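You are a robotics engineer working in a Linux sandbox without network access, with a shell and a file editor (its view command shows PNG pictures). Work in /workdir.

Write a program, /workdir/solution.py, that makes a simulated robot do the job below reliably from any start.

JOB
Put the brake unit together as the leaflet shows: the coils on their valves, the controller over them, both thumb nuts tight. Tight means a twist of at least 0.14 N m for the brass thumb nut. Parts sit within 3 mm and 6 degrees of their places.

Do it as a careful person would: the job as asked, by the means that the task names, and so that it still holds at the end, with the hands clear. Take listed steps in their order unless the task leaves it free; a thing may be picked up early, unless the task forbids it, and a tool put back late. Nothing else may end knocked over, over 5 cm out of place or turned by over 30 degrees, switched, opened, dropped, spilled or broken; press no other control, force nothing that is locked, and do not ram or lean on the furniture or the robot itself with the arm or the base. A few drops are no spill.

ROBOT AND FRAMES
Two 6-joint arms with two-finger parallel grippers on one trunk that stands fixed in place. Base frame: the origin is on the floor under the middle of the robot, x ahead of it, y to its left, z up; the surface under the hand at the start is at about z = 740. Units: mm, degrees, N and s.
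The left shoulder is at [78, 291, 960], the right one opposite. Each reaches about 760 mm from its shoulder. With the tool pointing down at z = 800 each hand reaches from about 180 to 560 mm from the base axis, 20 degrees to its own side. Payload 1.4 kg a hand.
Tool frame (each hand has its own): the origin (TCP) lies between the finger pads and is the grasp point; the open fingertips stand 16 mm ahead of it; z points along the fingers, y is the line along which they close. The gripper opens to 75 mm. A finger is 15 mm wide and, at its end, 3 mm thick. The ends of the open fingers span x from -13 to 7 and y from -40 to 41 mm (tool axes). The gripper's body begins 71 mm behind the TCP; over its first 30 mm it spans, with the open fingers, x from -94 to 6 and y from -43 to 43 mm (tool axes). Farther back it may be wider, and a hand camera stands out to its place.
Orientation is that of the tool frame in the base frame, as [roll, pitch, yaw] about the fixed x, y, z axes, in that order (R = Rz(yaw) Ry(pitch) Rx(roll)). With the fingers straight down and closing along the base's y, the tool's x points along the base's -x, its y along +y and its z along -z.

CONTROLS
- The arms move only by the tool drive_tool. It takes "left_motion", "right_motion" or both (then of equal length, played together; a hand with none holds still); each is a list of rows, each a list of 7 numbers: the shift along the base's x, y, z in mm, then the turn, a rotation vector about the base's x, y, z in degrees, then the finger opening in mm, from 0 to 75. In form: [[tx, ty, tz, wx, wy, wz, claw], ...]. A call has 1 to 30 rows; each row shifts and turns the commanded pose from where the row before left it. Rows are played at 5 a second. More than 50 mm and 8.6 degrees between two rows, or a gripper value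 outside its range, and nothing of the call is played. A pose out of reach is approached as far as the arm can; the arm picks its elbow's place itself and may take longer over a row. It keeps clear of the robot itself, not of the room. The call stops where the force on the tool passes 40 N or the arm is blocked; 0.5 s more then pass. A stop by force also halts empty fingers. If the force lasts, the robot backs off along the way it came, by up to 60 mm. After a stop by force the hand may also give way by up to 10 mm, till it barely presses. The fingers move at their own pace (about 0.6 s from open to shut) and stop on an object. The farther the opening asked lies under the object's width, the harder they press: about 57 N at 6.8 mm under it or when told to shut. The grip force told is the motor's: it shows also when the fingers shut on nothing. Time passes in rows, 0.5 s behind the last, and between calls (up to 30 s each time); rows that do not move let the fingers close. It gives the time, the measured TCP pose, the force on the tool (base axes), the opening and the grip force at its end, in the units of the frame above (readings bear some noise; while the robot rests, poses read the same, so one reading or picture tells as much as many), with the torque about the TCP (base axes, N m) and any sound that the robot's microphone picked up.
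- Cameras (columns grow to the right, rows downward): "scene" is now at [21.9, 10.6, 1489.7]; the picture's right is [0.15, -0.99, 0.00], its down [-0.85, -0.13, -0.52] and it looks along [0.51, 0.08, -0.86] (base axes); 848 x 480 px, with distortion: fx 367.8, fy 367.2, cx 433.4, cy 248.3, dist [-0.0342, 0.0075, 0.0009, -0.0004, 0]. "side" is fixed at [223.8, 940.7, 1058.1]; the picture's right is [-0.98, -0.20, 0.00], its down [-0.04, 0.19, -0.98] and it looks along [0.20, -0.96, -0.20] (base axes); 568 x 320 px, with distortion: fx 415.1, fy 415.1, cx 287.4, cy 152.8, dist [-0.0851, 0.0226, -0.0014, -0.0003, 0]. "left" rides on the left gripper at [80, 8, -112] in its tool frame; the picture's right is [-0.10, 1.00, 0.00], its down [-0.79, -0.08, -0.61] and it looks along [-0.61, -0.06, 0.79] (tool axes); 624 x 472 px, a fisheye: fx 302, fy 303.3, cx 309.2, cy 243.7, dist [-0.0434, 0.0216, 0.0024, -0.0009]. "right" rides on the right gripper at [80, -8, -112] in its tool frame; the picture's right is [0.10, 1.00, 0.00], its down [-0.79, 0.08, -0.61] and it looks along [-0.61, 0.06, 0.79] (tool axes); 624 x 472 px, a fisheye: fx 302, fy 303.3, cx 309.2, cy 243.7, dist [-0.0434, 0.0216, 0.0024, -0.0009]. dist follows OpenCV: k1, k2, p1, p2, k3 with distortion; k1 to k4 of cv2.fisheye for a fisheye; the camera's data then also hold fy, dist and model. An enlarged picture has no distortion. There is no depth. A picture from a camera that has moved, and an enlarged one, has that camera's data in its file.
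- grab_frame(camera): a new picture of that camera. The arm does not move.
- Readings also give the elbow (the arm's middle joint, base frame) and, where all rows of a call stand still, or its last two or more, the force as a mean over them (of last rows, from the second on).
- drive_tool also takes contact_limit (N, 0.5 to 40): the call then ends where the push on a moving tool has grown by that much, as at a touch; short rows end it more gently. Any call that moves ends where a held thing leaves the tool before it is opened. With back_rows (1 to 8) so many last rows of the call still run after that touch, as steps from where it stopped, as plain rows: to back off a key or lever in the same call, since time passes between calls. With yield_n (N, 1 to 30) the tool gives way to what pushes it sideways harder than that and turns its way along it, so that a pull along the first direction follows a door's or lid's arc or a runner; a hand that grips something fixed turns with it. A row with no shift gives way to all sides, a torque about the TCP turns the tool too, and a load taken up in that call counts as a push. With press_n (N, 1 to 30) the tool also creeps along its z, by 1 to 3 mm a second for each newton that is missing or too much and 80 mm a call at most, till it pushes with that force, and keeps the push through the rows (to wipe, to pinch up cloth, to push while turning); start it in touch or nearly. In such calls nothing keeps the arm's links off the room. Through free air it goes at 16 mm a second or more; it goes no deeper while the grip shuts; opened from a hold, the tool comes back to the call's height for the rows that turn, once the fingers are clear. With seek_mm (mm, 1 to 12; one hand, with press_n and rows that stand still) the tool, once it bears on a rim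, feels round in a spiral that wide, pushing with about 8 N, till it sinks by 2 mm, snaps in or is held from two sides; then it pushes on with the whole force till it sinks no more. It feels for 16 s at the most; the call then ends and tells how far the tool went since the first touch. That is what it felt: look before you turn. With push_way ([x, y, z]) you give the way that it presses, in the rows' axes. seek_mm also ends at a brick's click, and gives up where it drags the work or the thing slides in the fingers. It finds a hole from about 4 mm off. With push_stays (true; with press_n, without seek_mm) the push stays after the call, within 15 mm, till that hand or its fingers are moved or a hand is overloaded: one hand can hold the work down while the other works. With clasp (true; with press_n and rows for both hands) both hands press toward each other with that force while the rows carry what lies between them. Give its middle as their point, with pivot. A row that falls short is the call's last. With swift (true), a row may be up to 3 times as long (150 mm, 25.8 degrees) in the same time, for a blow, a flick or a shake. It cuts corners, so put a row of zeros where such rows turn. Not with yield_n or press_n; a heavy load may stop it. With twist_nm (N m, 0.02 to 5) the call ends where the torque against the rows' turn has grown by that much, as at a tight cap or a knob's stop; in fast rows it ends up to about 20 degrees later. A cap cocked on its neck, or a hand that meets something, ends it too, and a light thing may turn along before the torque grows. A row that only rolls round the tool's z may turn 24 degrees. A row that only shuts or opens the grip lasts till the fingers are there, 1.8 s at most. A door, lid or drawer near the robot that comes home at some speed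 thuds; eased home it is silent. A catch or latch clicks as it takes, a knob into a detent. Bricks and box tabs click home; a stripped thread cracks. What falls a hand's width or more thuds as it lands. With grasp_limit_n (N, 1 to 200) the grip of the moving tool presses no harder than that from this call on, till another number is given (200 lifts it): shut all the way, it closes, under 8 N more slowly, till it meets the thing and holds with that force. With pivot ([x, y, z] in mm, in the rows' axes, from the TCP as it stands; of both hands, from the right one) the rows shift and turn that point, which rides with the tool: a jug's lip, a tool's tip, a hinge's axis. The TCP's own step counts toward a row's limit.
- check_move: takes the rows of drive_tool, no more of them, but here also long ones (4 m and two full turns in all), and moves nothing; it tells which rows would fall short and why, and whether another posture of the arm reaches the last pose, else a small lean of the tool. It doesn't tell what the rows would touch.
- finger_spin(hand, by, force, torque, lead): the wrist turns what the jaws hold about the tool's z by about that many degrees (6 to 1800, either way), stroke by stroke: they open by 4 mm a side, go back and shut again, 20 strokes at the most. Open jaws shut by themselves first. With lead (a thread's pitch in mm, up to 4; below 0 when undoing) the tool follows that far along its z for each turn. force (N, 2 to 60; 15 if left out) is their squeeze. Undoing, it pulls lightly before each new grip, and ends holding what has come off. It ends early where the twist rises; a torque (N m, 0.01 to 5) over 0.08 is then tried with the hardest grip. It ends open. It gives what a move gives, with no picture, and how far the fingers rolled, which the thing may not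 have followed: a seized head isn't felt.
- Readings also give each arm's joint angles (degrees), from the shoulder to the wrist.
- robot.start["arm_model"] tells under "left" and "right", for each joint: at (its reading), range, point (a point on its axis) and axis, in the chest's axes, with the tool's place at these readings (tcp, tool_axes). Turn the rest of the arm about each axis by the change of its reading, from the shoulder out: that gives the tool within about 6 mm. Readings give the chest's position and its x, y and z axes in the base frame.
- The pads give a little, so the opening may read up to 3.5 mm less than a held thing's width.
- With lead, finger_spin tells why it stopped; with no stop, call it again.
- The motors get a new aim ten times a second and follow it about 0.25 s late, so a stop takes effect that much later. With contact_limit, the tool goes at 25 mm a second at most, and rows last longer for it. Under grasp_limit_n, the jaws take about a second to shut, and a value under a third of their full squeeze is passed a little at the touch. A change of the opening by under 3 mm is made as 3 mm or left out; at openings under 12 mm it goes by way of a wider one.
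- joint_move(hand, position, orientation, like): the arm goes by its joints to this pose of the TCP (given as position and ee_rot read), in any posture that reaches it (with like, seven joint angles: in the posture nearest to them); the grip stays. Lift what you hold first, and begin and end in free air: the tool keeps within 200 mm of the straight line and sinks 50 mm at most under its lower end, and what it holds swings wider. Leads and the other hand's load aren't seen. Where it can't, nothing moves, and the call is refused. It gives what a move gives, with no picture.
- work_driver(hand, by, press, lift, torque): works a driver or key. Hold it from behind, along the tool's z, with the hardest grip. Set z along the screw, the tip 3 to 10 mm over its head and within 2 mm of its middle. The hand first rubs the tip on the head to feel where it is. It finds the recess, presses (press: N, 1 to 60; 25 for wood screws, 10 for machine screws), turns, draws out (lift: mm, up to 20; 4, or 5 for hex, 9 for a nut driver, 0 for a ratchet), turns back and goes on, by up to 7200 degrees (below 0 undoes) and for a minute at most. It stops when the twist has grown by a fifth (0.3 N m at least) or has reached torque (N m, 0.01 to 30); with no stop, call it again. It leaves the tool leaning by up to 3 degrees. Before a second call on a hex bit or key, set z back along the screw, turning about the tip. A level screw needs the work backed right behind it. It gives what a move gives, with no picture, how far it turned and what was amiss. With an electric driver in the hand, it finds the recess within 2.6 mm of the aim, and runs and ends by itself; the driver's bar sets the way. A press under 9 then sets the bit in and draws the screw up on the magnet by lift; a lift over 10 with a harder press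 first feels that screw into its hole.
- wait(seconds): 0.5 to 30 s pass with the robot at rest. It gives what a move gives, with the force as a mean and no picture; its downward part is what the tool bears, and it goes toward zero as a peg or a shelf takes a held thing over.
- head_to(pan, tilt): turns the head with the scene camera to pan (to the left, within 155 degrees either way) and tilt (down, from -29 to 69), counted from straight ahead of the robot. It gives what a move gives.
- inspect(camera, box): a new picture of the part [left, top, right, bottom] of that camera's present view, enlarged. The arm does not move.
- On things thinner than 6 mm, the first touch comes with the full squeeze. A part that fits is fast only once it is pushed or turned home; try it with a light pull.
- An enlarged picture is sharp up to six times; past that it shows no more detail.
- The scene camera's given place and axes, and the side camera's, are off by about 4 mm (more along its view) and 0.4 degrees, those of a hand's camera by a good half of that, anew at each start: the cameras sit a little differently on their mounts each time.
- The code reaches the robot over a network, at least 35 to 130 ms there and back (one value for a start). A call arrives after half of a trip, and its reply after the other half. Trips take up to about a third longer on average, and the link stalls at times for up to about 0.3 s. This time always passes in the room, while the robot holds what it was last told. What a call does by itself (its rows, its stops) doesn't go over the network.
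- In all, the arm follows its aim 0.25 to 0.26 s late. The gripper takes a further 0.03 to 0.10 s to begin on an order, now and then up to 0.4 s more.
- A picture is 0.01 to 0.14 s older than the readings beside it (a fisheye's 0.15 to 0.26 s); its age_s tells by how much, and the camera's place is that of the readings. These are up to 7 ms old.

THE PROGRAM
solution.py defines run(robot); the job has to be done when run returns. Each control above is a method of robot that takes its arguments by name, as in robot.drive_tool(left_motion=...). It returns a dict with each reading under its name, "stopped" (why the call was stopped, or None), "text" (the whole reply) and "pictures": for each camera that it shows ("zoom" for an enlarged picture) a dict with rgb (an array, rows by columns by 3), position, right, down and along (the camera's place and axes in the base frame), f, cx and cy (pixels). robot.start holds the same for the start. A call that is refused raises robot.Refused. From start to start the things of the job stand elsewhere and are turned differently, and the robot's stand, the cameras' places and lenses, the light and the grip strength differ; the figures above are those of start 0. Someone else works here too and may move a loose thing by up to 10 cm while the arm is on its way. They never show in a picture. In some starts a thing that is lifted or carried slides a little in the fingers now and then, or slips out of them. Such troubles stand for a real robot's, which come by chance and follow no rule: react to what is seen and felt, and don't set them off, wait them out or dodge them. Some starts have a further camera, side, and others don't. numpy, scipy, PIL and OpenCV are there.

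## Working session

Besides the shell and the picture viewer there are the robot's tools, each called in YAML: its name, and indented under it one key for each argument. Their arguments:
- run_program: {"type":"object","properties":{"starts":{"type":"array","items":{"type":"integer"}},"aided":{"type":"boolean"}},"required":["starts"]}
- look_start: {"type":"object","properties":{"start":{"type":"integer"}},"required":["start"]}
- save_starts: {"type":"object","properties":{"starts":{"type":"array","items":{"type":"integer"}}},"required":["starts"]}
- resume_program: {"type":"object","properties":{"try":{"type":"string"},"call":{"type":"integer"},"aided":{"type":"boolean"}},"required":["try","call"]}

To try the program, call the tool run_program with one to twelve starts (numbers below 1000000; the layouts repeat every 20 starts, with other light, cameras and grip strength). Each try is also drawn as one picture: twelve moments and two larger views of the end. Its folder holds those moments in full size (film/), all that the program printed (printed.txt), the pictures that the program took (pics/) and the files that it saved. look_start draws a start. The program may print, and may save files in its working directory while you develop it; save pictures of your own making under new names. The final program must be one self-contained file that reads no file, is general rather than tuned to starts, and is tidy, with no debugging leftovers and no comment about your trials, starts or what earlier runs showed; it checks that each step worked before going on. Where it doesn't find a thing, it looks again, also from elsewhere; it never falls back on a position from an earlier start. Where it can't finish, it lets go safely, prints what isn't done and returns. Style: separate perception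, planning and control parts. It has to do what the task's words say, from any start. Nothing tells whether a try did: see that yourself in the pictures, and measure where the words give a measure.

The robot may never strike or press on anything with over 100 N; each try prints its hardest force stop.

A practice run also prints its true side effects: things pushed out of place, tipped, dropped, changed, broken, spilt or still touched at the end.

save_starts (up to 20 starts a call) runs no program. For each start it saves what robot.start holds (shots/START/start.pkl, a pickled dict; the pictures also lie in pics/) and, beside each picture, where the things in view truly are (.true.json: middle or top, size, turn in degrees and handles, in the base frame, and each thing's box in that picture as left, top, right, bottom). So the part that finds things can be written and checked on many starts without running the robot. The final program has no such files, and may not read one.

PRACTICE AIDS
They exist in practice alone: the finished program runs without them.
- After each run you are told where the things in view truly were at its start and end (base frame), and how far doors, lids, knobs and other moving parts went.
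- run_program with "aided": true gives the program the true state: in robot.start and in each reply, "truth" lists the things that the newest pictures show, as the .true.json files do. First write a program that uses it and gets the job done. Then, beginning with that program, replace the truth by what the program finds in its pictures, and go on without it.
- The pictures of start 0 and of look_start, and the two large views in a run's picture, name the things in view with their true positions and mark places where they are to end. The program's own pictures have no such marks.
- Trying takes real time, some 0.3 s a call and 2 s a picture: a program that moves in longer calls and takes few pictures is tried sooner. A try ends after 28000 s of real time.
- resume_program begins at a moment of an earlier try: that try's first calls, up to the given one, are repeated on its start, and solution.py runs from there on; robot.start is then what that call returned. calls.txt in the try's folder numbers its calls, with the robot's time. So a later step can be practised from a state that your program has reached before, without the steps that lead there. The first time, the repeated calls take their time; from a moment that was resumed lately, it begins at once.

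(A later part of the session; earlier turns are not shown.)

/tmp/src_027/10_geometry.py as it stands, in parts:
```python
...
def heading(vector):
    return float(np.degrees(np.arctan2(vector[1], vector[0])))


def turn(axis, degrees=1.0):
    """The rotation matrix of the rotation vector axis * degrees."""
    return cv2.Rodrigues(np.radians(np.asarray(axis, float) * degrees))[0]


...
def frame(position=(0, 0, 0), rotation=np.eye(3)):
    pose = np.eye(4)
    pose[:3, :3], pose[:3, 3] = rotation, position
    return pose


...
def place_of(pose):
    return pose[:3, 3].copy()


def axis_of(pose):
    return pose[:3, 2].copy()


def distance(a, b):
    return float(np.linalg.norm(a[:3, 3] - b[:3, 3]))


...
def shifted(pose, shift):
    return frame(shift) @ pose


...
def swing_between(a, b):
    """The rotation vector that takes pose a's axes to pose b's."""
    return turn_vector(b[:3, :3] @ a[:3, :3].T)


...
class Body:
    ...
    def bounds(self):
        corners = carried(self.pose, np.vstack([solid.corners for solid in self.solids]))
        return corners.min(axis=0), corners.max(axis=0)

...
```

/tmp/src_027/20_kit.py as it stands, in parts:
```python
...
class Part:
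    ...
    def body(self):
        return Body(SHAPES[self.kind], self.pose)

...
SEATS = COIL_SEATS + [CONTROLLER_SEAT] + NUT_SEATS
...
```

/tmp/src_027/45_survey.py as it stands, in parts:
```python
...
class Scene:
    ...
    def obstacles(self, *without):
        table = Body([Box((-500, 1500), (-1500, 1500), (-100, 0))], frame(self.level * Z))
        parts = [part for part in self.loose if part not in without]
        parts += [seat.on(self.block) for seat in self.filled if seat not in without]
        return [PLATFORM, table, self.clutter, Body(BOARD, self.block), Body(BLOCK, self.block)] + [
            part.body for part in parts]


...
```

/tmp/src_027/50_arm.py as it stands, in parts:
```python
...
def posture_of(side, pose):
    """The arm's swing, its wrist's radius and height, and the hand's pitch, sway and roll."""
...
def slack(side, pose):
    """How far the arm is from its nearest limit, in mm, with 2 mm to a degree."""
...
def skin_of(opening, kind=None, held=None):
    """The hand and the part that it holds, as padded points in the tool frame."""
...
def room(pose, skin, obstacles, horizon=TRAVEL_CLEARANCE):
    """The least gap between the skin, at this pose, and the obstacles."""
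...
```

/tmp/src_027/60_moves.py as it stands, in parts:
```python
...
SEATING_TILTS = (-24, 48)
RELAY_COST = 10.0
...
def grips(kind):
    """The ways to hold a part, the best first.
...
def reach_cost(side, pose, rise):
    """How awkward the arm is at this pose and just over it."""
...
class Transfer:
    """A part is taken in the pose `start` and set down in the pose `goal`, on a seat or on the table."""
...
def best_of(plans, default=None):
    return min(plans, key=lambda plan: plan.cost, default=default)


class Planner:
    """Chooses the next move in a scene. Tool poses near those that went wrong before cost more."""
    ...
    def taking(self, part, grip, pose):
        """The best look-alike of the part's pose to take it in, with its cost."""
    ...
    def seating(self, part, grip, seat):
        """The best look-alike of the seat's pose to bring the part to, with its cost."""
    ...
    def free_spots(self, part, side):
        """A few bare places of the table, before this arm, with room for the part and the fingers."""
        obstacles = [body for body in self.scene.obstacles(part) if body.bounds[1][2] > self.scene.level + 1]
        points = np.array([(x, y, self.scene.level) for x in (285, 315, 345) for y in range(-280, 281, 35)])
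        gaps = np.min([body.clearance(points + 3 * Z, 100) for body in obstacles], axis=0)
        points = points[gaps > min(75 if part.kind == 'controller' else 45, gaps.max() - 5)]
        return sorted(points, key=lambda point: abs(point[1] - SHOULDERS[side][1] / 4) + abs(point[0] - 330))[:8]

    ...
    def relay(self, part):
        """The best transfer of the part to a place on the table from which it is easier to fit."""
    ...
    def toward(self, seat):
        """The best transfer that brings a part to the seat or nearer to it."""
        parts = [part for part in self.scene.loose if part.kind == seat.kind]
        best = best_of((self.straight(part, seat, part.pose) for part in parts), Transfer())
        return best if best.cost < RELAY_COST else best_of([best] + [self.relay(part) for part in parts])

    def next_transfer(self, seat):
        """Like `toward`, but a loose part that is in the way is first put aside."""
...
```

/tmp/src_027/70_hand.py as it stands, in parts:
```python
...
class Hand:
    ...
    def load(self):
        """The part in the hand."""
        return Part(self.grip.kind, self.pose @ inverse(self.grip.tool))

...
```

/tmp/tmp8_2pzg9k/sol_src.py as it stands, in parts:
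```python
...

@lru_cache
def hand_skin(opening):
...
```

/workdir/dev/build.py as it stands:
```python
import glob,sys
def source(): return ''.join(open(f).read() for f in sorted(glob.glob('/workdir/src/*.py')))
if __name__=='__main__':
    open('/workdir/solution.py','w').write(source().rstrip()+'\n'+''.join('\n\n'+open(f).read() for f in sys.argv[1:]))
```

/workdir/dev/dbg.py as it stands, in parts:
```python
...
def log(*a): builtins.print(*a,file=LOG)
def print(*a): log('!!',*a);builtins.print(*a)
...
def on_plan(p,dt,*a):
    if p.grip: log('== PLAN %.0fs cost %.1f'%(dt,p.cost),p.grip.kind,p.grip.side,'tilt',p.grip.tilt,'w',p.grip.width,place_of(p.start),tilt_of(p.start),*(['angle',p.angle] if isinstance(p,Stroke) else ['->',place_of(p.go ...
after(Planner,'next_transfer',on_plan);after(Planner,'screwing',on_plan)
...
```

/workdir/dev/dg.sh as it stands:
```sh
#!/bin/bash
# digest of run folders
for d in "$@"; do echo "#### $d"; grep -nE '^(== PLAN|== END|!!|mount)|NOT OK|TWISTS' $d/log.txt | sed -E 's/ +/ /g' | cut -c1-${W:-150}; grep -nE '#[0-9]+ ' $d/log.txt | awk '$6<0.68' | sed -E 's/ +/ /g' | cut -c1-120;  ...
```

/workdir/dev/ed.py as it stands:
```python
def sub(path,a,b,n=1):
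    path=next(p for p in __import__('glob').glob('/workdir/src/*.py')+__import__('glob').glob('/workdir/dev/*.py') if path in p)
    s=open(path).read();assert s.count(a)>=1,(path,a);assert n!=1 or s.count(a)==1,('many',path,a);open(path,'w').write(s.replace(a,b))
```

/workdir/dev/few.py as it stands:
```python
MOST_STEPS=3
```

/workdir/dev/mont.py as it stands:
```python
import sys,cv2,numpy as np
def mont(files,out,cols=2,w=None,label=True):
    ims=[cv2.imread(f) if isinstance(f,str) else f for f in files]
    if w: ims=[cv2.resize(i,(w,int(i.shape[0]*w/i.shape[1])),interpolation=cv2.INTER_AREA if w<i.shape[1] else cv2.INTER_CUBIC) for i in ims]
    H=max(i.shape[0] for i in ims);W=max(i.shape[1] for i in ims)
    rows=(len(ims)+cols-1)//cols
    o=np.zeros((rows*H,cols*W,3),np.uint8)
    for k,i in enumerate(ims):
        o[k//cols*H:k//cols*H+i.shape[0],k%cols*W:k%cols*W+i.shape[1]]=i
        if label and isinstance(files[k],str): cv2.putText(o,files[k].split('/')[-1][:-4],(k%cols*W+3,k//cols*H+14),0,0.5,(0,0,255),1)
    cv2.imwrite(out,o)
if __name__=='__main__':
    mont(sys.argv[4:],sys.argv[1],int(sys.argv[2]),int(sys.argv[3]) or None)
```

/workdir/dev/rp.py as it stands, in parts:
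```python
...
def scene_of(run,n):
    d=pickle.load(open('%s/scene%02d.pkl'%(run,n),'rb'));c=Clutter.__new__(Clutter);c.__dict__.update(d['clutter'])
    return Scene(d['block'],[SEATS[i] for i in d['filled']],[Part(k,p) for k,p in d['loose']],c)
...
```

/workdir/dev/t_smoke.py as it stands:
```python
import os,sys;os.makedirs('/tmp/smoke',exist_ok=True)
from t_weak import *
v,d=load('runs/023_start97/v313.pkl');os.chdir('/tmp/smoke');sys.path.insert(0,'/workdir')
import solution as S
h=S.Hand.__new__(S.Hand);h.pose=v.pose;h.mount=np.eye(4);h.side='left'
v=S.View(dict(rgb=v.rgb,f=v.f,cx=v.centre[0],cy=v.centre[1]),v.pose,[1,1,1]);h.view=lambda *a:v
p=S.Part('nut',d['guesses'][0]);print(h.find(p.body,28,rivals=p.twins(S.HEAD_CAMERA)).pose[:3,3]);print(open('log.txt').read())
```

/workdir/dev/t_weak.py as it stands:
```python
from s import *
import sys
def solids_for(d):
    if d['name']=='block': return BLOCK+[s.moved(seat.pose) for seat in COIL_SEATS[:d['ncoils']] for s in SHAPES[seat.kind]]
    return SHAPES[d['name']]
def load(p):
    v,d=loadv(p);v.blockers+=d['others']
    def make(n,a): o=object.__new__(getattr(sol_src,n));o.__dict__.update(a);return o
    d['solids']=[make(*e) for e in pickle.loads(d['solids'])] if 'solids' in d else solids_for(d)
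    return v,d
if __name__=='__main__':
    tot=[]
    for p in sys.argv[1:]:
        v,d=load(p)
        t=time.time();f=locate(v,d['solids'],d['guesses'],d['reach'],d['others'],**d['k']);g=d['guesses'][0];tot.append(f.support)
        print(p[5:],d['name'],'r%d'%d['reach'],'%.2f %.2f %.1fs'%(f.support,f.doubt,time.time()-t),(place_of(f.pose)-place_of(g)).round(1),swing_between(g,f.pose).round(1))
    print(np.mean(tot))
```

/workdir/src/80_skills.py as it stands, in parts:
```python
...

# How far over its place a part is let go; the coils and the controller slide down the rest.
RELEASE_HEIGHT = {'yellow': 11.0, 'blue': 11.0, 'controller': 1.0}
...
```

```bash
cd /workdir; cat > dev/t_far.py <<'E'
from s import *
from rp import *
sc=scene_of('runs/028_start127',1);part=[p for p in sc.loose if p.kind=='blue'][0]
for name,scene in (('as is',sc),('no controller',replace(sc,loose=[p for p in sc.loose if p.kind!='controller']))):
    print(name);pl=Planner(scene,[])
    for g in grips('blue'):
        c,st=pl.taking(part,g,part.pose)
        if c<np.inf:
            t=st@g.tool;skin=skin_of(g.opening)
            print('  ',g.side,g.tilt,g.play,'cost %.1f'%c,'slack %.0f'%slack(g.side,t),'shifted %.0f'%slack(g.side,shifted(t,[10.6,4.8,-9.1])),'room %.0f'%room(t,skin,scene.obstacles(part)),'yaw %.0f'%heading(axis_of(t)),posture_of(g.side,t).round())
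E
python3 dev/t_far.py; cat > dev/t_reachstat.py <<'E'
# first-look offsets (hand terms minus head terms) against the place of the part
import glob,re,numpy as np
rows=[]
for f in glob.glob('runs/02[1356]_*/log.txt'):
    L=open(f).read().split('\n')
    for i,l in enumerate(L):
        if 'PLAN' in l and '->' in l:
            m=re.search(r'(left|right) tilt (\S+) w \S+ \[(.*?)\]',l)
            for k in L[i+1:i+5]:
                n=re.search(r'r28 sup (\S+) .* d \[(.*?)\]',k)
                if n:
                    if float(n[1])>0.7: rows.append((m[1]=='left',float(m[2]),*map(float,m[3].split()),*map(float,n[2].split())))
                    break
r=np.array(rows);sh=np.where(r[:,:1]>0,[60,300],[60,-300]);v=r[:,2:4]-sh;R=np.linalg.norm(v,axis=1);rad=(r[:,5:7]*v).sum(1)/R
for side in (1,0):
  for lo,hi in ((0,400),(400,500),(500,580),(580,700)):
    k=(R>lo)&(R<=hi)&(r[:,0]==side)
    if k.sum(): print('left' if side else 'right',lo,hi,k.sum(),'radial mean %.1f sd %.1f max %.1f'%(rad[k].mean(),rad[k].std(),rad[k].max()),'z mean %.1f sd %.1f min %.1f'%(r[k,7].mean(),r[k,7].std(),r[k,7].min()))
E
python3 dev/t_reachstat.py
```

```text
as is
   right 36 9.0 cost 4.7 slack 7 shifted -4 room 5 yaw 15 [ 23. 509.  24. -36.  -5.  -6.]
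   right 36 5.0 cost 10.7 slack 7 shifted -4 room 5 yaw 15 [ 23. 509.  24. -36.  -5.  -6.]
no controller
   right 36 9.0 cost 4.7 slack 7 shifted -4 room 5 yaw 15 [ 23. 509.  24. -36.  -5.  -6.]
   right 42 9.0 cost 0.7 slack 31 shifted 19 room 4 yaw 15 [ 23. 485.  11. -42.  -5.  -6.]
   right 48 9.0 cost 0.4 slack 52 shifted 41 room 4 yaw 15 [ 23. 464.  -4. -48.  -6.  -6.]
   right 36 5.0 cost 10.7 slack 7 shifted -4 room 5 yaw 15 [ 23. 509.  24. -36.  -5.  -6.]
   right 42 5.0 cost 6.7 slack 31 shifted 19 room 4 yaw 15 [ 23. 485.  11. -42.  -5.  -6.]
   right 48 5.0 cost 6.4 slack 52 shifted 41 room 4 yaw 15 [ 23. 464.  -4. -48.  -6.  -6.]
left 0 400 112 radial mean 2.7 sd 8.7 max 64.8 z mean -1.7 sd 6.0 min -14.2
left 400 500 81 radial mean 1.6 sd 6.9 max 18.1 z mean -1.6 sd 6.3 min -13.1
left 500 580 44 radial mean 2.1 sd 5.4 max 12.0 z mean 1.6 sd 5.7 min -7.1
left 580 700 32 radial mean 3.3 sd 7.6 max 21.0 z mean 1.0 sd 9.4 min -13.4
right 0 400 59 radial mean 1.2 sd 5.6 max 18.5 z mean 0.7 sd 6.2 min -10.3
right 400 500 53 radial mean 2.9 sd 7.5 max 19.9 z mean 4.3 sd 7.0 min -10.5
right 500 580 39 radial mean 4.9 sd 6.8 max 17.2 z mean 4.4 sd 5.3 min -8.3
right 580 700 9 radial mean 4.1 sd 3.7 max 8.1 z mean 2.1 sd 5.4 min -10.1
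```

```bash
cd /workdir; grep -h "PLAN.*RELAY" runs/02[1356]_*/log.txt | awk '{print $6}' | sort | uniq -c; grep "PLAN.*controller.*RELAY" runs/02[1356]_*/log.txt | cut -c1-170; cd dev; python3 - <<'E'
from ed import sub
sub('60_moves',"""        cost = reach_cost(side, tool, rise)
        for other, pose in self.mishaps if cost < np.inf else []:
            if side == other and np.linalg.norm((place_of(tool) - place_of(pose))[:2]) < 45:
                cost += 3 * (np.linalg.norm(swing_between(tool, pose)) < 22)
        return cost
""","""        cost, repeats = reach_cost(side, tool, rise), 0.0
        for other, pose in self.mishaps if cost < np.inf else []:
            if side == other and distance(tool, pose) < 45:
                repeats += max(0.0, 1 - np.linalg.norm(swing_between(tool, pose)) / 30)
        return cost + MISHAP_COST * repeats ** 2
""")
sub('60_moves',"RELAY_COST = 10.0\n","RELAY_COST, MISHAP_COST = 10.0, 5.0\n")
sub('60_moves',"""        \"\"\"Like `toward`, but a loose part that is in the way is first put aside.\"\"\"
        best = self.toward(seat)
        wanted = [part for part in self.scene.loose if part.kind == seat.kind]
        for other in self.scene.loose if best.cost == np.inf else []:
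            if other not in wanted and any(distance(other.pose, part.pose) < 250 for part in wanted):
                cleared = replace(self.scene, loose=[part for part in self.scene.loose if part is not other])
                if Planner(cleared, self.mishaps).toward(seat).cost < np.inf:
                    best = best_of([best, self.relay(other)])
        return best
""","""        \"\"\"Like `toward`, but a loose part that is too much in the way is first put aside.\"\"\"
        best = self.toward(seat)
        wanted = [part for part in self.scene.loose if part.kind == seat.kind]
        for other in self.scene.loose if best.cost > 1.5 * RELAY_COST else []:
            if other not in wanted and any(distance(other.pose, part.pose) < 250 for part in wanted):
                cleared = replace(self.scene, loose=[part for part in self.scene.loose if part is not other])
                afterwards = Planner(cleared, self.mishaps).toward(seat).cost
                if afterwards + RELAY_COST < best.cost:
                    aside = self.relay(other)
                    best = best_of([best, replace(aside, cost=aside.cost + afterwards)])
        return best
""")
sub('60_moves',"""    goal: np.ndarray = None
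    seat: Part = None

""","""    goal: np.ndarray = None
    seat: Part = None

    @property
    def places(self):
        return [place_of(pose @ self.grip.tool) for pose in (self.start, self.goal)]

""")
sub('60_moves',"""    angle: float = 0.0
    seat: Part = None

""","""    angle: float = 0.0
    seat: Part = None

    @property
    def places(self):
        return [place_of(self.start @ self.grip.tool)]

""")
sub('90_job',"""            self.mishaps.append((hand.side, hand.pose))
""","""            place = min(plan.places, key=lambda place: np.linalg.norm(place - place_of(hand.pose)))
            self.mishaps.append((hand.side, frame(place, hand.pose[:3, :3])))
""")
E
cd ..; cat > dev/t_far2.py <<'E'
from s import *
from rp import *
import time
sc=scene_of('runs/028_start127',1);mis=[]
for n in range(6):
    t=time.time();p=Planner(sc,mis).next_transfer(SEATS[5])
    print(n,'%.0fs cost %.1f'%(time.time()-t,p.cost),p.grip.kind,p.grip.side,p.grip.tilt,p.grip.width,place_of(p.start).round(),'->',place_of(p.goal).round(),'SEAT' if p.seat else 'RELAY')
    if p.grip.kind=='controller':
        moved=replace(sc,loose=[Part(q.kind,p.goal) if q is p.part else q for q in sc.loose])
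        for seat in (SEATS[5],):
            q=Planner(moved,mis).next_transfer(seat);print('   then cost %.1f'%q.cost,q.grip.kind,q.grip.side,q.grip.tilt,'SEAT' if q.seat else 'RELAY')
        break
    tool=p.start@p.grip.tool;mis.append((p.grip.side,frame(place_of(tool),turn([-2.8,1.5,0])@tool[:3,:3])))
E
python3 dev/t_far2.py
```

```text
     40 blue
     10 controller
      7 nut
      6 yellow
runs/021_start63/log.txt:== PLAN 5s cost 13.5 controller right tilt 36 w 24 [ 618.5 -293.2  776.3] 7 -> [ 315.  -105.   768.7] 0 RELAY
runs/021_start64/log.txt:== PLAN 24s cost 12.8 controller right tilt 12 w 24 [ 551.5 -207.2  779.3] 0 -> [ 315.  -140.   772.1] 0 RELAY
runs/023_start96/log.txt:== PLAN 26s cost 12.5 controller right tilt 0 w 24 [ 502.6 -109.4  769. ] 0 -> [ 315.  -245.   761.8] 0 RELAY
runs/023_start97/log.txt:== PLAN 20s cost 12.9 controller right tilt 6 w 24 [ 524.8 -192.1  770.4] 0 -> [ 315.  -140.   763.1] 0 RELAY
runs/023_start98/log.txt:== PLAN 7s cost 16.5 controller right tilt 24 w 48 [ 603.8 -151.2  772.3] 0 -> [285.   35.  765.3] 0 RELAY
runs/026_start101/log.txt:== PLAN 7s cost 15.8 controller left tilt 60 w 48 [623.  -62.6 783.4] 8 -> [315.    0.  774.8] 0 RELAY
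runs/026_start103/log.txt:== PLAN 17s cost 13.6 controller right tilt 36 w 24 [ 621.7 -289.5  783.4] 6 -> [ 315.  -105.   776.8] 0 RELAY
runs/026_start104/log.txt:== PLAN 29s cost 12.9 controller right tilt 12 w 24 [ 546.9 -207.9  779.3] 0 -> [ 315.  -140.   770.7] 0 RELAY
runs/026_start107/log.txt:== PLAN 49s cost 11.5 controller right tilt 6 w 24 [ 501.3 -164.7  782.6] 0 -> [285.  105.  775.9] 0 RELAY
runs/026_start112/log.txt:== PLAN 29s cost 13.5 controller right tilt 30 w 24 [ 614.4 -152.1  781.5] 0 -> [345.  -35.  773.8] 0 RELAY
0 0s cost 5.4 blue right 36 22 [655. -60. 754.] -> [468.  33. 808.] SEAT
1 0s cost 6.7 blue right 36 22 [655. -60. 754.] -> [468.  33. 808.] SEAT
2 1s cost 15.0 blue right 36 22 [655. -60. 754.] -> [468.  33. 808.] SEAT
3 6s cost 14.2 controller right 0 24 [ 499. -177.  782.] -> [285.  70. 775.] RELAY
   then cost 2.7 blue right 48 SEAT
```

```bash
cd /workdir/dev; python3 - <<'E'
from ed import sub
sub('60_moves',"""        best = Transfer()
        for grip in grips(part.kind):
            if SEATING_TILTS[0] <= grip.tilt <= SEATING_TILTS[1] and grip.cost < best.cost:
                cost, start = self.taking(part, grip, pose)
                if cost < best.cost:
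                    if (grip, seat) not in self.seatings:
                        self.seatings[grip, seat] = self.seating(part, grip, seat)
                    more, goal = self.seatings[grip, seat]
                    best = best_of([best, Transfer(cost + more, part, grip, start, goal, seat)])
        return best
""","""        best = Transfer()
        for grip in seating_grips(part.kind):
            if grip.cost < best.cost:
                cost, start = self.taking(part, grip, pose)
                if cost < best.cost:
                    more, goal = self.seating(part, grip, seat)
                    best = best_of([best, Transfer(cost + more, part, grip, start, goal, seat)])
        return best
""")
sub('60_moves',"""        self.seatings, self.sequels = {}, {}
""","""        self.seating, self.sequels = cache(self.seating), {}
""")
sub('60_moves',"""def levelled(pose):""","""def seating_grips(kind):
    return [grip for grip in grips(kind) if SEATING_TILTS[0] <= grip.tilt <= SEATING_TILTS[1]]


def levelled(pose):""")
sub('60_moves',"""        return best if best.cost < RELAY_COST else best_of([best] + [self.relay(part) for part in parts])
""","""        if best.cost < RELAY_COST or best.part and best.cost < RELAY_COST + min(
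                self.seating(best.part, grip, seat)[0] for grip in seating_grips(seat.kind)):
            return best  # a relay could not save what it costs
        return best_of([best] + [self.relay(part) for part in parts])
""")
sub('60_moves',"""for body in self.scene.obstacles(part) if body.bounds[1][2]""","""for body in self.scene.obstacles() if body.bounds[1][2]""")
sub('10_geometry',"from functools import cached_property, lru_cache, partial","from functools import cache, cached_property, partial")
E
cd ..; sed -i 's/@lru_cache/@cache/' src/*.py; grep -n "cache" src/*.py; python3 dev/t_far2.py; cat > dev/t_replan.py <<'E'
# plans of finished runs, made anew from their saved scenes
from s import *
from rp import *
import time,sys
for run in sys.argv[1:]:
    plans=[l for l in open(run+'/log.txt') if l.startswith('== PLAN') or l.startswith('== SURVEY')]
    for i,l in enumerate(plans[:-1]):
        if 'SURVEY' in l and 'PLAN' in plans[i+1] and ('RELAY' in plans[i+1] or float(plans[i+1].split()[4])>7):
            sc=scene_of(run,int(l.split()[2]));seat=[s for s in SEATS if s not in sc.filled]
            if 'angle' in plans[i+1]: continue
            t=time.time();p=Planner(sc,[]).next_transfer(seat[0])
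            print(run[-3:],plans[i+1].strip()[8:],'\n    %.0fs cost %.1f'%(time.time()-t,p.cost),p.grip.kind,p.grip.side,'tilt',p.grip.tilt,'w',p.grip.width,place_of(p.start).round(),'->',place_of(p.goal).round(),'SEAT' if p.seat else 'RELAY')
E
timeout 550 python3 dev/t_replan.py runs/026_start10[1237] runs/026_start112 | cut -c1-150
```

```text
src/10_geometry.py:11:from functools import cache, cached_property, partial
src/10_geometry.py:232:    @cached_property
src/30_vision.py:86:    @cached_property
src/30_vision.py:90:    @cached_property
src/30_vision.py:94:    @cached_property
src/50_arm.py:54:@cache
src/50_arm.py:64:@cache
src/60_moves.py:32:@cache
src/60_moves.py:163:        self.seating, self.sequels = cache(self.seating), {}
0 0s cost 5.4 blue right 36 22 [655. -60. 754.] -> [468.  33. 808.] SEAT
1 0s cost 6.7 blue right 36 22 [655. -60. 754.] -> [468.  33. 808.] SEAT
2 1s cost 15.0 blue right 36 22 [655. -60. 754.] -> [468.  33. 808.] SEAT
3 8s cost 14.2 controller right 0 24 [ 499. -177.  782.] -> [285.  70. 775.] RELAY
   then cost 2.7 blue right 48 SEAT
101 7s cost 15.8 controller left tilt 60 w 48 [623.  -62.6 783.4] 8 -> [315.    0.  774.8] 0 RELAY 
    4s cost 15.8 controller left tilt 60 w 48 [623. -63. 783.] -> [315.   0. 775.] RELAY
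102 16s cost 16.6 blue left tilt -54 w 22 [376.3 358.  744.6] 90 -> [285.  105.  748.3] 24 RELAY 
    3s cost 16.6 blue left tilt -54 w 22 [376. 358. 745.] -> [285. 105. 748.] RELAY
102 8s cost 20.6 blue left tilt -114 w 22 [198.6  69.6 745. ] 90 -> [285.  105.  744.9] 90 RELAY 
    3s cost 20.6 blue left tilt -114 w 22 [199.  70. 745.] -> [285. 105. 745.] RELAY
102 25s cost 20.0 blue left tilt -90 w 22 [290.  116.2 745. ] 90 -> [345.  105.  744.9] 90 RELAY 
    5s cost 20.0 blue left tilt -96 w 22 [290. 116. 745.] -> [315. 175. 745.] RELAY
102 16s cost 12.6 blue right tilt 60 w 22 [349.4  94.8 745. ] 90 -> [345.    0.  746.8] 12 RELAY 
    3s cost 12.6 blue right tilt 60 w 22 [349.  95. 745.] -> [345.   0. 747.] RELAY
103 17s cost 13.6 controller right tilt 36 w 24 [ 621.7 -289.5  783.4] 6 -> [ 315.  -105.   776.8] 0 RELAY 
    2s cost 13.6 controller right tilt 36 w 24 [ 622. -289.  783.] -> [ 315. -105.  777.] RELAY
107 8s cost 12.0 yellow left tilt 60 w 22 [438.4 322.7 755. ] 90 -> [315.  -35.  756.9] 12 RELAY 
    2s cost 12.0 yellow left tilt 60 w 22 [438. 323. 755.] -> [315. -35. 757.] RELAY
107 49s cost 11.5 controller right tilt 6 w 24 [ 501.3 -164.7  782.6] 0 -> [285.  105.  775.9] 0 RELAY 
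    7s cost 13.8 controller right tilt 6 w 24 [ 501. -165.  783.] -> [285. 105. 776.] RELAY
112 29s cost 13.5 controller right tilt 30 w 24 [ 614.4 -152.1  781.5] 0 -> [345.  -35.  773.8] 0 RELAY 
    5s cost 13.5 controller right tilt 30 w 24 [ 614. -152.  782.] -> [345. -35. 774.] RELAY
```

```bash
cd /workdir; head -12 dev/s.py; grep -n "SURVEY\|PLAN\|!!" runs/026_start107/log.txt | cut -c1-200 | sed -n 14,20p; cat > /tmp/t107.py <<'E'
import sys;sys.path.insert(0,'/workdir/dev')
from s import *
from rp import *
sc=scene_of('runs/026_start107',8);pl=Planner(sc,[]);part=[p for p in sc.loose if p.kind=='controller'][0]
print(np.array(pl.free_spots(part,'right')).round());p=pl.relay(part);print(p.cost,place_of(p.goal),heading(p.goal[:3,0]))
E
python3 /tmp/t107.py
```

```text
import sys,time,pickle,glob,json; sys.path.insert(0,'/workdir/dev')
import build
import os,tempfile;_d=tempfile.mkdtemp();open(_d+'/sol_src.py','w').write(build.source()); sys.path.insert(0,_d)
from sol_src import *
import sol_src
from mont import mont
np.set_printoptions(precision=2,suppress=True,linewidth=200)
def overlay(view,bodies,text='',crop=None,size=None,others=()):
    im=np.clip(view.rgb,0,255).astype(np.uint8)[:,:,::-1].copy()
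    im[view.blocked>0]=(im[view.blocked>0]*0.6+np.array([0,40,0])).astype(np.uint8)
    k=1
    if crop is not None:
250:== PLAN 49s cost 11.5 controller right tilt 6 w 24 [ 501.3 -164.7  782.6] 0 -> [285.  105.  775.9] 0 RELAY
283:== SURVEY 8 c312 27s (real 1143) filled [0, 1, 2, 3, 4] lacking [0, 0, 0, 0] block [488.2  15.1 797.9] n[ 262 -175  750]/0 n[ 380 -148  752]/27 b[656 -47 754]/0 c[272 111 776]/0
284:== PLAN 1s cost 2.3 blue right tilt 48 w 22 [656.1 -47.  754.6] 0 -> [468.2  45.1 808.9] 0 SEAT
349:== SURVEY 9 c367 7s (real 1778) filled [0, 1, 2, 3, 4, 5] lacking [0, 0, 0, 0] block [488.2  15.1 797.9] n[ 262 -175  750]/0 n[ 380 -148  751]/27 c[272 111 776]/0
350:== PLAN 0s cost 2.3 controller left tilt 30 w 24 [272.3 111.  776.4] 0 -> [488.2  15.1 829.9] 0 SEAT
395:== SURVEY 10 c406 5s (real 1893) filled [0, 1, 2, 3, 4, 5, 6] lacking [0, 0, 0, 0] block [488.2  15.1 797.9] n[ 262 -175  750]/0 n[ 380 -148  751]/27
396:== PLAN 1s cost 3.6 nut left tilt 24 w 25 [ 262.7 -175.4  750.7] 0 -> [521.1  67.2 836.9] 0 SEAT
[[ 285.  -70.  744.]
 [ 285. -280.  744.]
 [ 285.  280.  744.]]
11.420112379438821 [285.  -70.  775.9] 0.0
```

```bash
cd /workdir; python3 dev/lint.py; python3 dev/build.py dev/dbg.py; python3 dev/t_smoke.py 2>&1 | tail -3 | cut -c1-150; cat > dev/steps.py <<'E'
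# the calls at which surveys begin in a run folder, with the number of hand pictures between them
import json,glob,sys,os
run=sys.argv[1];T={int(l.split()[0]):l.split()[1] for l in open(run+'/calls.txt') if l[0].isdigit()};last=None;n=0
for f in sorted(glob.glob(run+'/pics/*zoom.json'),key=lambda f:int(os.path.basename(f).split('_')[0])):
    j=json.load(open(f));head=j['position'][2]>1300;c=int(os.path.basename(f).split('_')[0])
    if head and not last: print('(%d hand pics) survey at call'%n,c,T[c],'s');n=0
    n+=not head;last=head
E
python3 dev/steps.py runs/027_start123
```

```text
unused ['run']
unused local edges {'eye'}
2010 lines
  #1 nut r28 sup 0.92 col 1.9 doubt 0.17 w 88 d [0.8 1.2 0.7] rot [0.2 0.1 0.1] 0.3s
  rival 2 sup 0.46 w 18

(4 hand pics) survey at call 17 16.2 s
(13 hand pics) survey at call 79 106.5 s
(13 hand pics) survey at call 132 175.1 s
(15 hand pics) survey at call 186 258.6 s
(11 hand pics) survey at call 226 419.9 s
(11 hand pics) survey at call 267 547.4 s
(11 hand pics) survey at call 310 603.8 s
(5 hand pics) survey at call 348 718.9 s
(7 hand pics) survey at call 394 849.3 s
(19 hand pics) survey at call 471 1093.4 s
(15 hand pics) survey at call 521 1153.8 s
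(15 hand pics) survey at call 569 1226.9 s
(56 hand pics) survey at call 818 1606.1 s
(11 hand pics) survey at call 855 1676.8 sTraceback (most recent call last):
  File "/workdir/dev/steps.py", line 6, in <module>
    if head and not last: print('(%d hand pics) survey at call'%n,c,T[c],'s');n=0
                                                                    ~^^^
KeyError: 1068
```

resume_program:
  try: "027_start127"
  call: 280

```text
start 127: the program ran to its end; ended at 1444 s after 668 calls; force stops 0; side effects: none; picture: runs/029_start127/film.png
truly, at the start (base frame, mm): yellow valve coil middle [571.0, 201.0, 759.0], turned -164.0 degrees; yellow valve coil middle [549.0, 339.0, 751.0], turned 54.0 degrees; yellow valve coil middle [446.0, 318.0, 750.0], turned -179.0 degrees; blue valve coil middle [326.0, 76.0, 751.0], turned 145.0 degrees; blue valve coil middle [663.0, -53.0, 751.0], turned 152.0 degrees; blue valve coil middle [511.0, 237.0, 759.0], turned -90.0 degrees; brake controller middle [507.0, -170.0, 772.0], turned 149.0 degrees; brass thumb nut middle [269.0, -180.0, 747.0], turned -148.0 degrees; brass thumb nut middle [386.0, -152.0, 749.0], turned -8.0 degrees; brake valve block middle [522.0, 10.0, 791.0], turned -90.0 degrees; short blue kit board middle [505.0, 10.0, 748.0], turned -90.0 degrees; return label middle [500.0, 760.0, 815.0], turned -90.0 degrees; label feeder middle [526.0, 760.0, 777.0], turned -90.0 degrees
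truly, at the end (base frame, mm): yellow valve coil middle [515.0, -21.0, 805.0], turned 151.0 degrees; yellow valve coil middle [515.0, 10.0, 805.0], turned 10.0 degrees; yellow valve coil middle [515.0, 40.0, 805.0], turned -76.0 degrees; blue valve coil middle [475.0, 10.0, 805.0], turned 146.0 degrees; blue valve coil middle [475.0, 40.0, 805.0], turned -160.0 degrees; blue valve coil middle [475.0, -20.0, 805.0], turned -180.0 degrees; brake controller middle [494.0, 9.0, 818.0], turned -90.0 degrees; brass thumb nut middle [528.0, 62.0, 833.0], turned -51.0 degrees; brass thumb nut middle [469.0, -42.0, 833.0], turned 91.0 degrees; return label middle [500.0, 760.0, 815.0], turned -90.0 degrees
Trying again: the right arm does not reach that far.
Trying again: the right arm does not reach that far.
A thumb nut is tight, at a twist of 0.32 N m.
A thumb nut is tight, at a twist of 0.34 N m.
The brake unit is assembled, and both nuts are tight.
```

```bash
cd /workdir; W=170 dev/dg.sh runs/029_start127 | head -14; F=$(ls runs/027_start123/pics/*zoom.png | awk -F'[/_]' '$5>=402 && $5<=470'); echo $F | tr ' ' '\n' | sed 's/.*\///' | tr '\n' ' '; sed -n '395,472p' runs/027_start123/calls.txt | awk '{printf "%s:%s:%s ",$1,$2,substr($4,1,1)}'; python3 dev/mont.py view/c123.jpg 5 390 $F
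```

```text
#### runs/029_start127
4:mount left [ 0.7 -0.5 3.6]
8:mount right [-0.8 0.8 0.7]
11:== PLAN 0s cost 5.4 blue right tilt 36 w 22 [655.1 -60.3 753.8] 0 -> [467.5 33.3 807.8] 0 SEAT
16:!! Trying again: the right arm does not reach that far.
22:== PLAN 0s cost 6.7 blue right tilt 36 w 22 [655.1 -60.4 753.8] 0 -> [467.5 33.3 807.8] 0 SEAT
27:!! Trying again: the right arm does not reach that far.
33:== PLAN 9s cost 14.3 controller right tilt 0 w 24 [ 499.1 -176.9 782.1] 0 -> [285. 70. 774.8] 0 RELAY
64:== PLAN 0s cost 2.9 blue right tilt 48 w 22 [655.1 -60.3 753.7] 0 -> [467.5 33.3 807.8] 0 SEAT
103:== PLAN 0s cost 2.4 controller left tilt 30 w 24 [274.2 68.6 775. ] 0 -> [487.4 3.2 828.8] 0 SEAT
142:== PLAN 1s cost 3.9 nut left tilt 24 w 25 [ 260.5 -185.8 749.5] 0 -> [520.6 55. 835.8] 0 SEAT
194:== PLAN 0s cost 5.5 nut left tilt 24 w 25 [520.6 55. 835.8] 0 angle 100
370: TWISTS [4 2 7 3 5 5 5 3 3 4 5 0 7 3 6 5 9 4 5 2]
393: TWISTS [ 7 3 6 5 3 3 5 3 0 0 -1 6 2 1 -1 2 -1 -1 2 2]
404_zoom.png 407_zoom.png 411_zoom.png 419_zoom.png 421_zoom.png 422_zoom.png 425_zoom.png 426_zoom.png 430_zoom.png 431_zoom.png 435_zoom.png 436_zoom.png 440_zoom.png 441_zoom.png 446_zoom.png 447_zoom.png 451_zoom.png 452_zoom.png 456_zoom.png 395:849.9:i 396:851.7:d 397:852.7:d 398:853.7:d 399:854.7:d 400:854.8:i 401:855.4:i 402:857.0:d 403:858.0:d 404:859.0:d 405:859.2:i 406:859.7:i 407:861.7:d 408:862.7:d 409:867.6:d 410:867.7:i 411:869.4:d 412:870.4:d 413:871.4:d 414:872.4:d 415:873.4:d 416:874.4:d 417:875.4:d 418:876.5:d 419:877.5:d 420:878.7:d 421:880.9:d 422:882.1:d 423:883.3:d 424:888.1:d 425:888.2:i 426:889.0:i 427:889.4:i 428:889.9:i 429:890.4:i 430:891.1:i 431:891.4:i 432:921.5:i 433:928.4:d 434:928.5:i 435:930.6:d 436:932.0:d 437:932.1:i 438:933.8:d 439:933.9:i 440:935.4:d 441:936.6:d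 442:937.8:d 443:937.9:i 444:942.1:d 445:942.2:i 446:942.7:i 447:974.1:d 448:974.2:i 449:974.7:i 450:999.5:d 451:1000.5:d 452:1001.5:d 453:1002.5:d 454:1002.6:i 455:1003.1:i 456:1027.9:d 457:1028.9:d 458:1029.0:i 459:1029.5:i 460:1053.9:d 461:1054.0:i 462:1054.5:i 463:1079.5:d 464:1079.6:i 465:1082.1:d 466:1084.1:d 467:1085.5:d 468:1086.7:d 469:1087.9:d 470:1093.3:d 471:1093.4:i 472:1094.2:i 
```

View /workdir/view/c123.jpg

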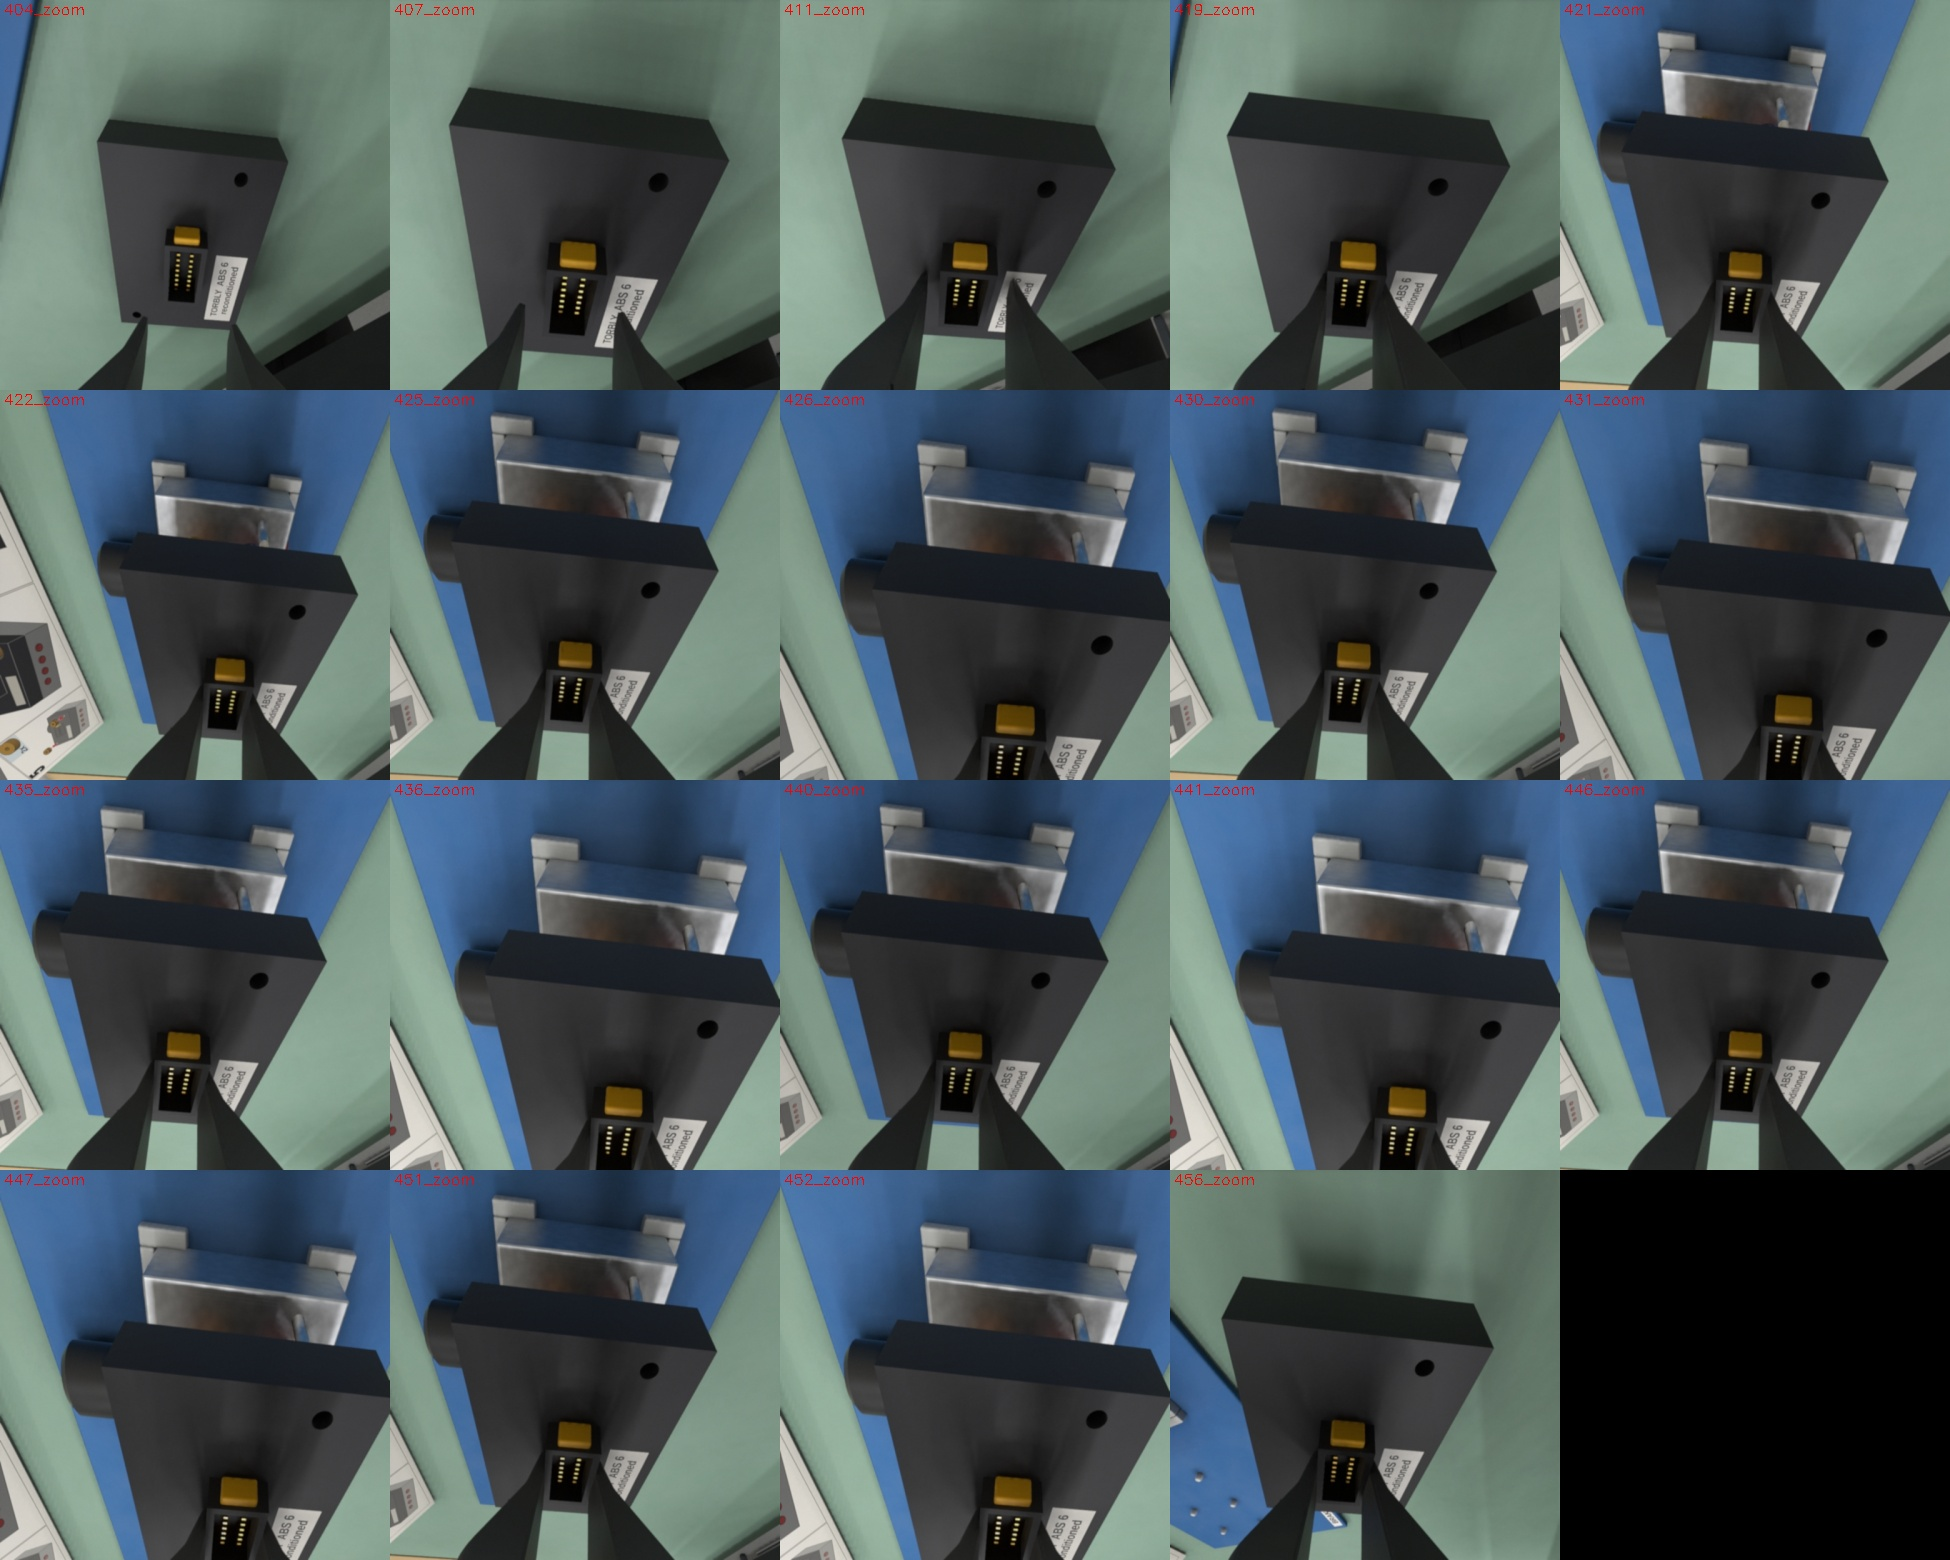

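```bash
cd /workdir; echo "MOST_STEPS=1" > dev/few.py; python3 dev/build.py dev/dbg.py dev/few.py
```

```text
(no output)
```

resume_program:
  try: "027_start123"
  call: 424

```text
start 123: the program ran to its end; ended at 1010 s after 68 calls; force stops 0; side effects: none; picture: runs/030_start123/film.png
truly, at the start (base frame, mm): yellow valve coil middle [510.0, 132.0, 759.0], turned -60.0 degrees; yellow valve coil middle [449.0, 76.0, 759.0], turned 149.0 degrees; yellow valve coil middle [540.0, 212.0, 751.0], turned 63.0 degrees; blue valve coil middle [441.0, 24.0, 759.0], turned 74.0 degrees; blue valve coil middle [638.0, 51.0, 751.0], turned -111.0 degrees; blue valve coil middle [431.0, 249.0, 751.0], turned -70.0 degrees; brake controller middle [624.0, -298.0, 772.0], turned 7.0 degrees; brass thumb nut middle [305.0, -259.0, 747.0], turned 148.0 degrees; brass thumb nut middle [482.0, -333.0, 755.0], turned 71.0 degrees; brake valve block middle [522.0, -90.0, 791.0], turned -90.0 degrees; short blue kit board middle [505.0, -90.0, 748.0], turned -90.0 degrees; return label middle [500.0, 660.0, 815.0], turned -90.0 degrees; label feeder middle [526.0, 660.0, 777.0], turned -90.0 degrees
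truly, at the end (base frame, mm): yellow valve coil middle [515.0, -120.0, 805.0], turned -102.0 degrees; yellow valve coil middle [515.0, -91.0, 805.0], turned 136.0 degrees; yellow valve coil middle [515.0, -60.0, 805.0], turned 110.0 degrees; blue valve coil middle [475.0, -90.0, 805.0], turned 70.0 degrees; blue valve coil middle [475.0, -60.0, 805.0], turned -138.0 degrees; blue valve coil middle [474.0, -120.0, 805.0], turned -128.0 degrees; brake controller middle [494.0, -90.0, 818.0], turned -90.0 degrees; brass thumb nut middle [305.0, -259.0, 747.0], turned 148.0 degrees; brass thumb nut middle [482.0, -333.0, 755.0], turned 71.0 degrees; return label middle [500.0, 660.0, 815.0], turned -90.0 degrees; label feeder middle [526.0, 660.0, 777.0], turned -90.0 degrees
Giving up: too many steps went wrong.
Not done: controller, thumb nut, thumb nut.
```

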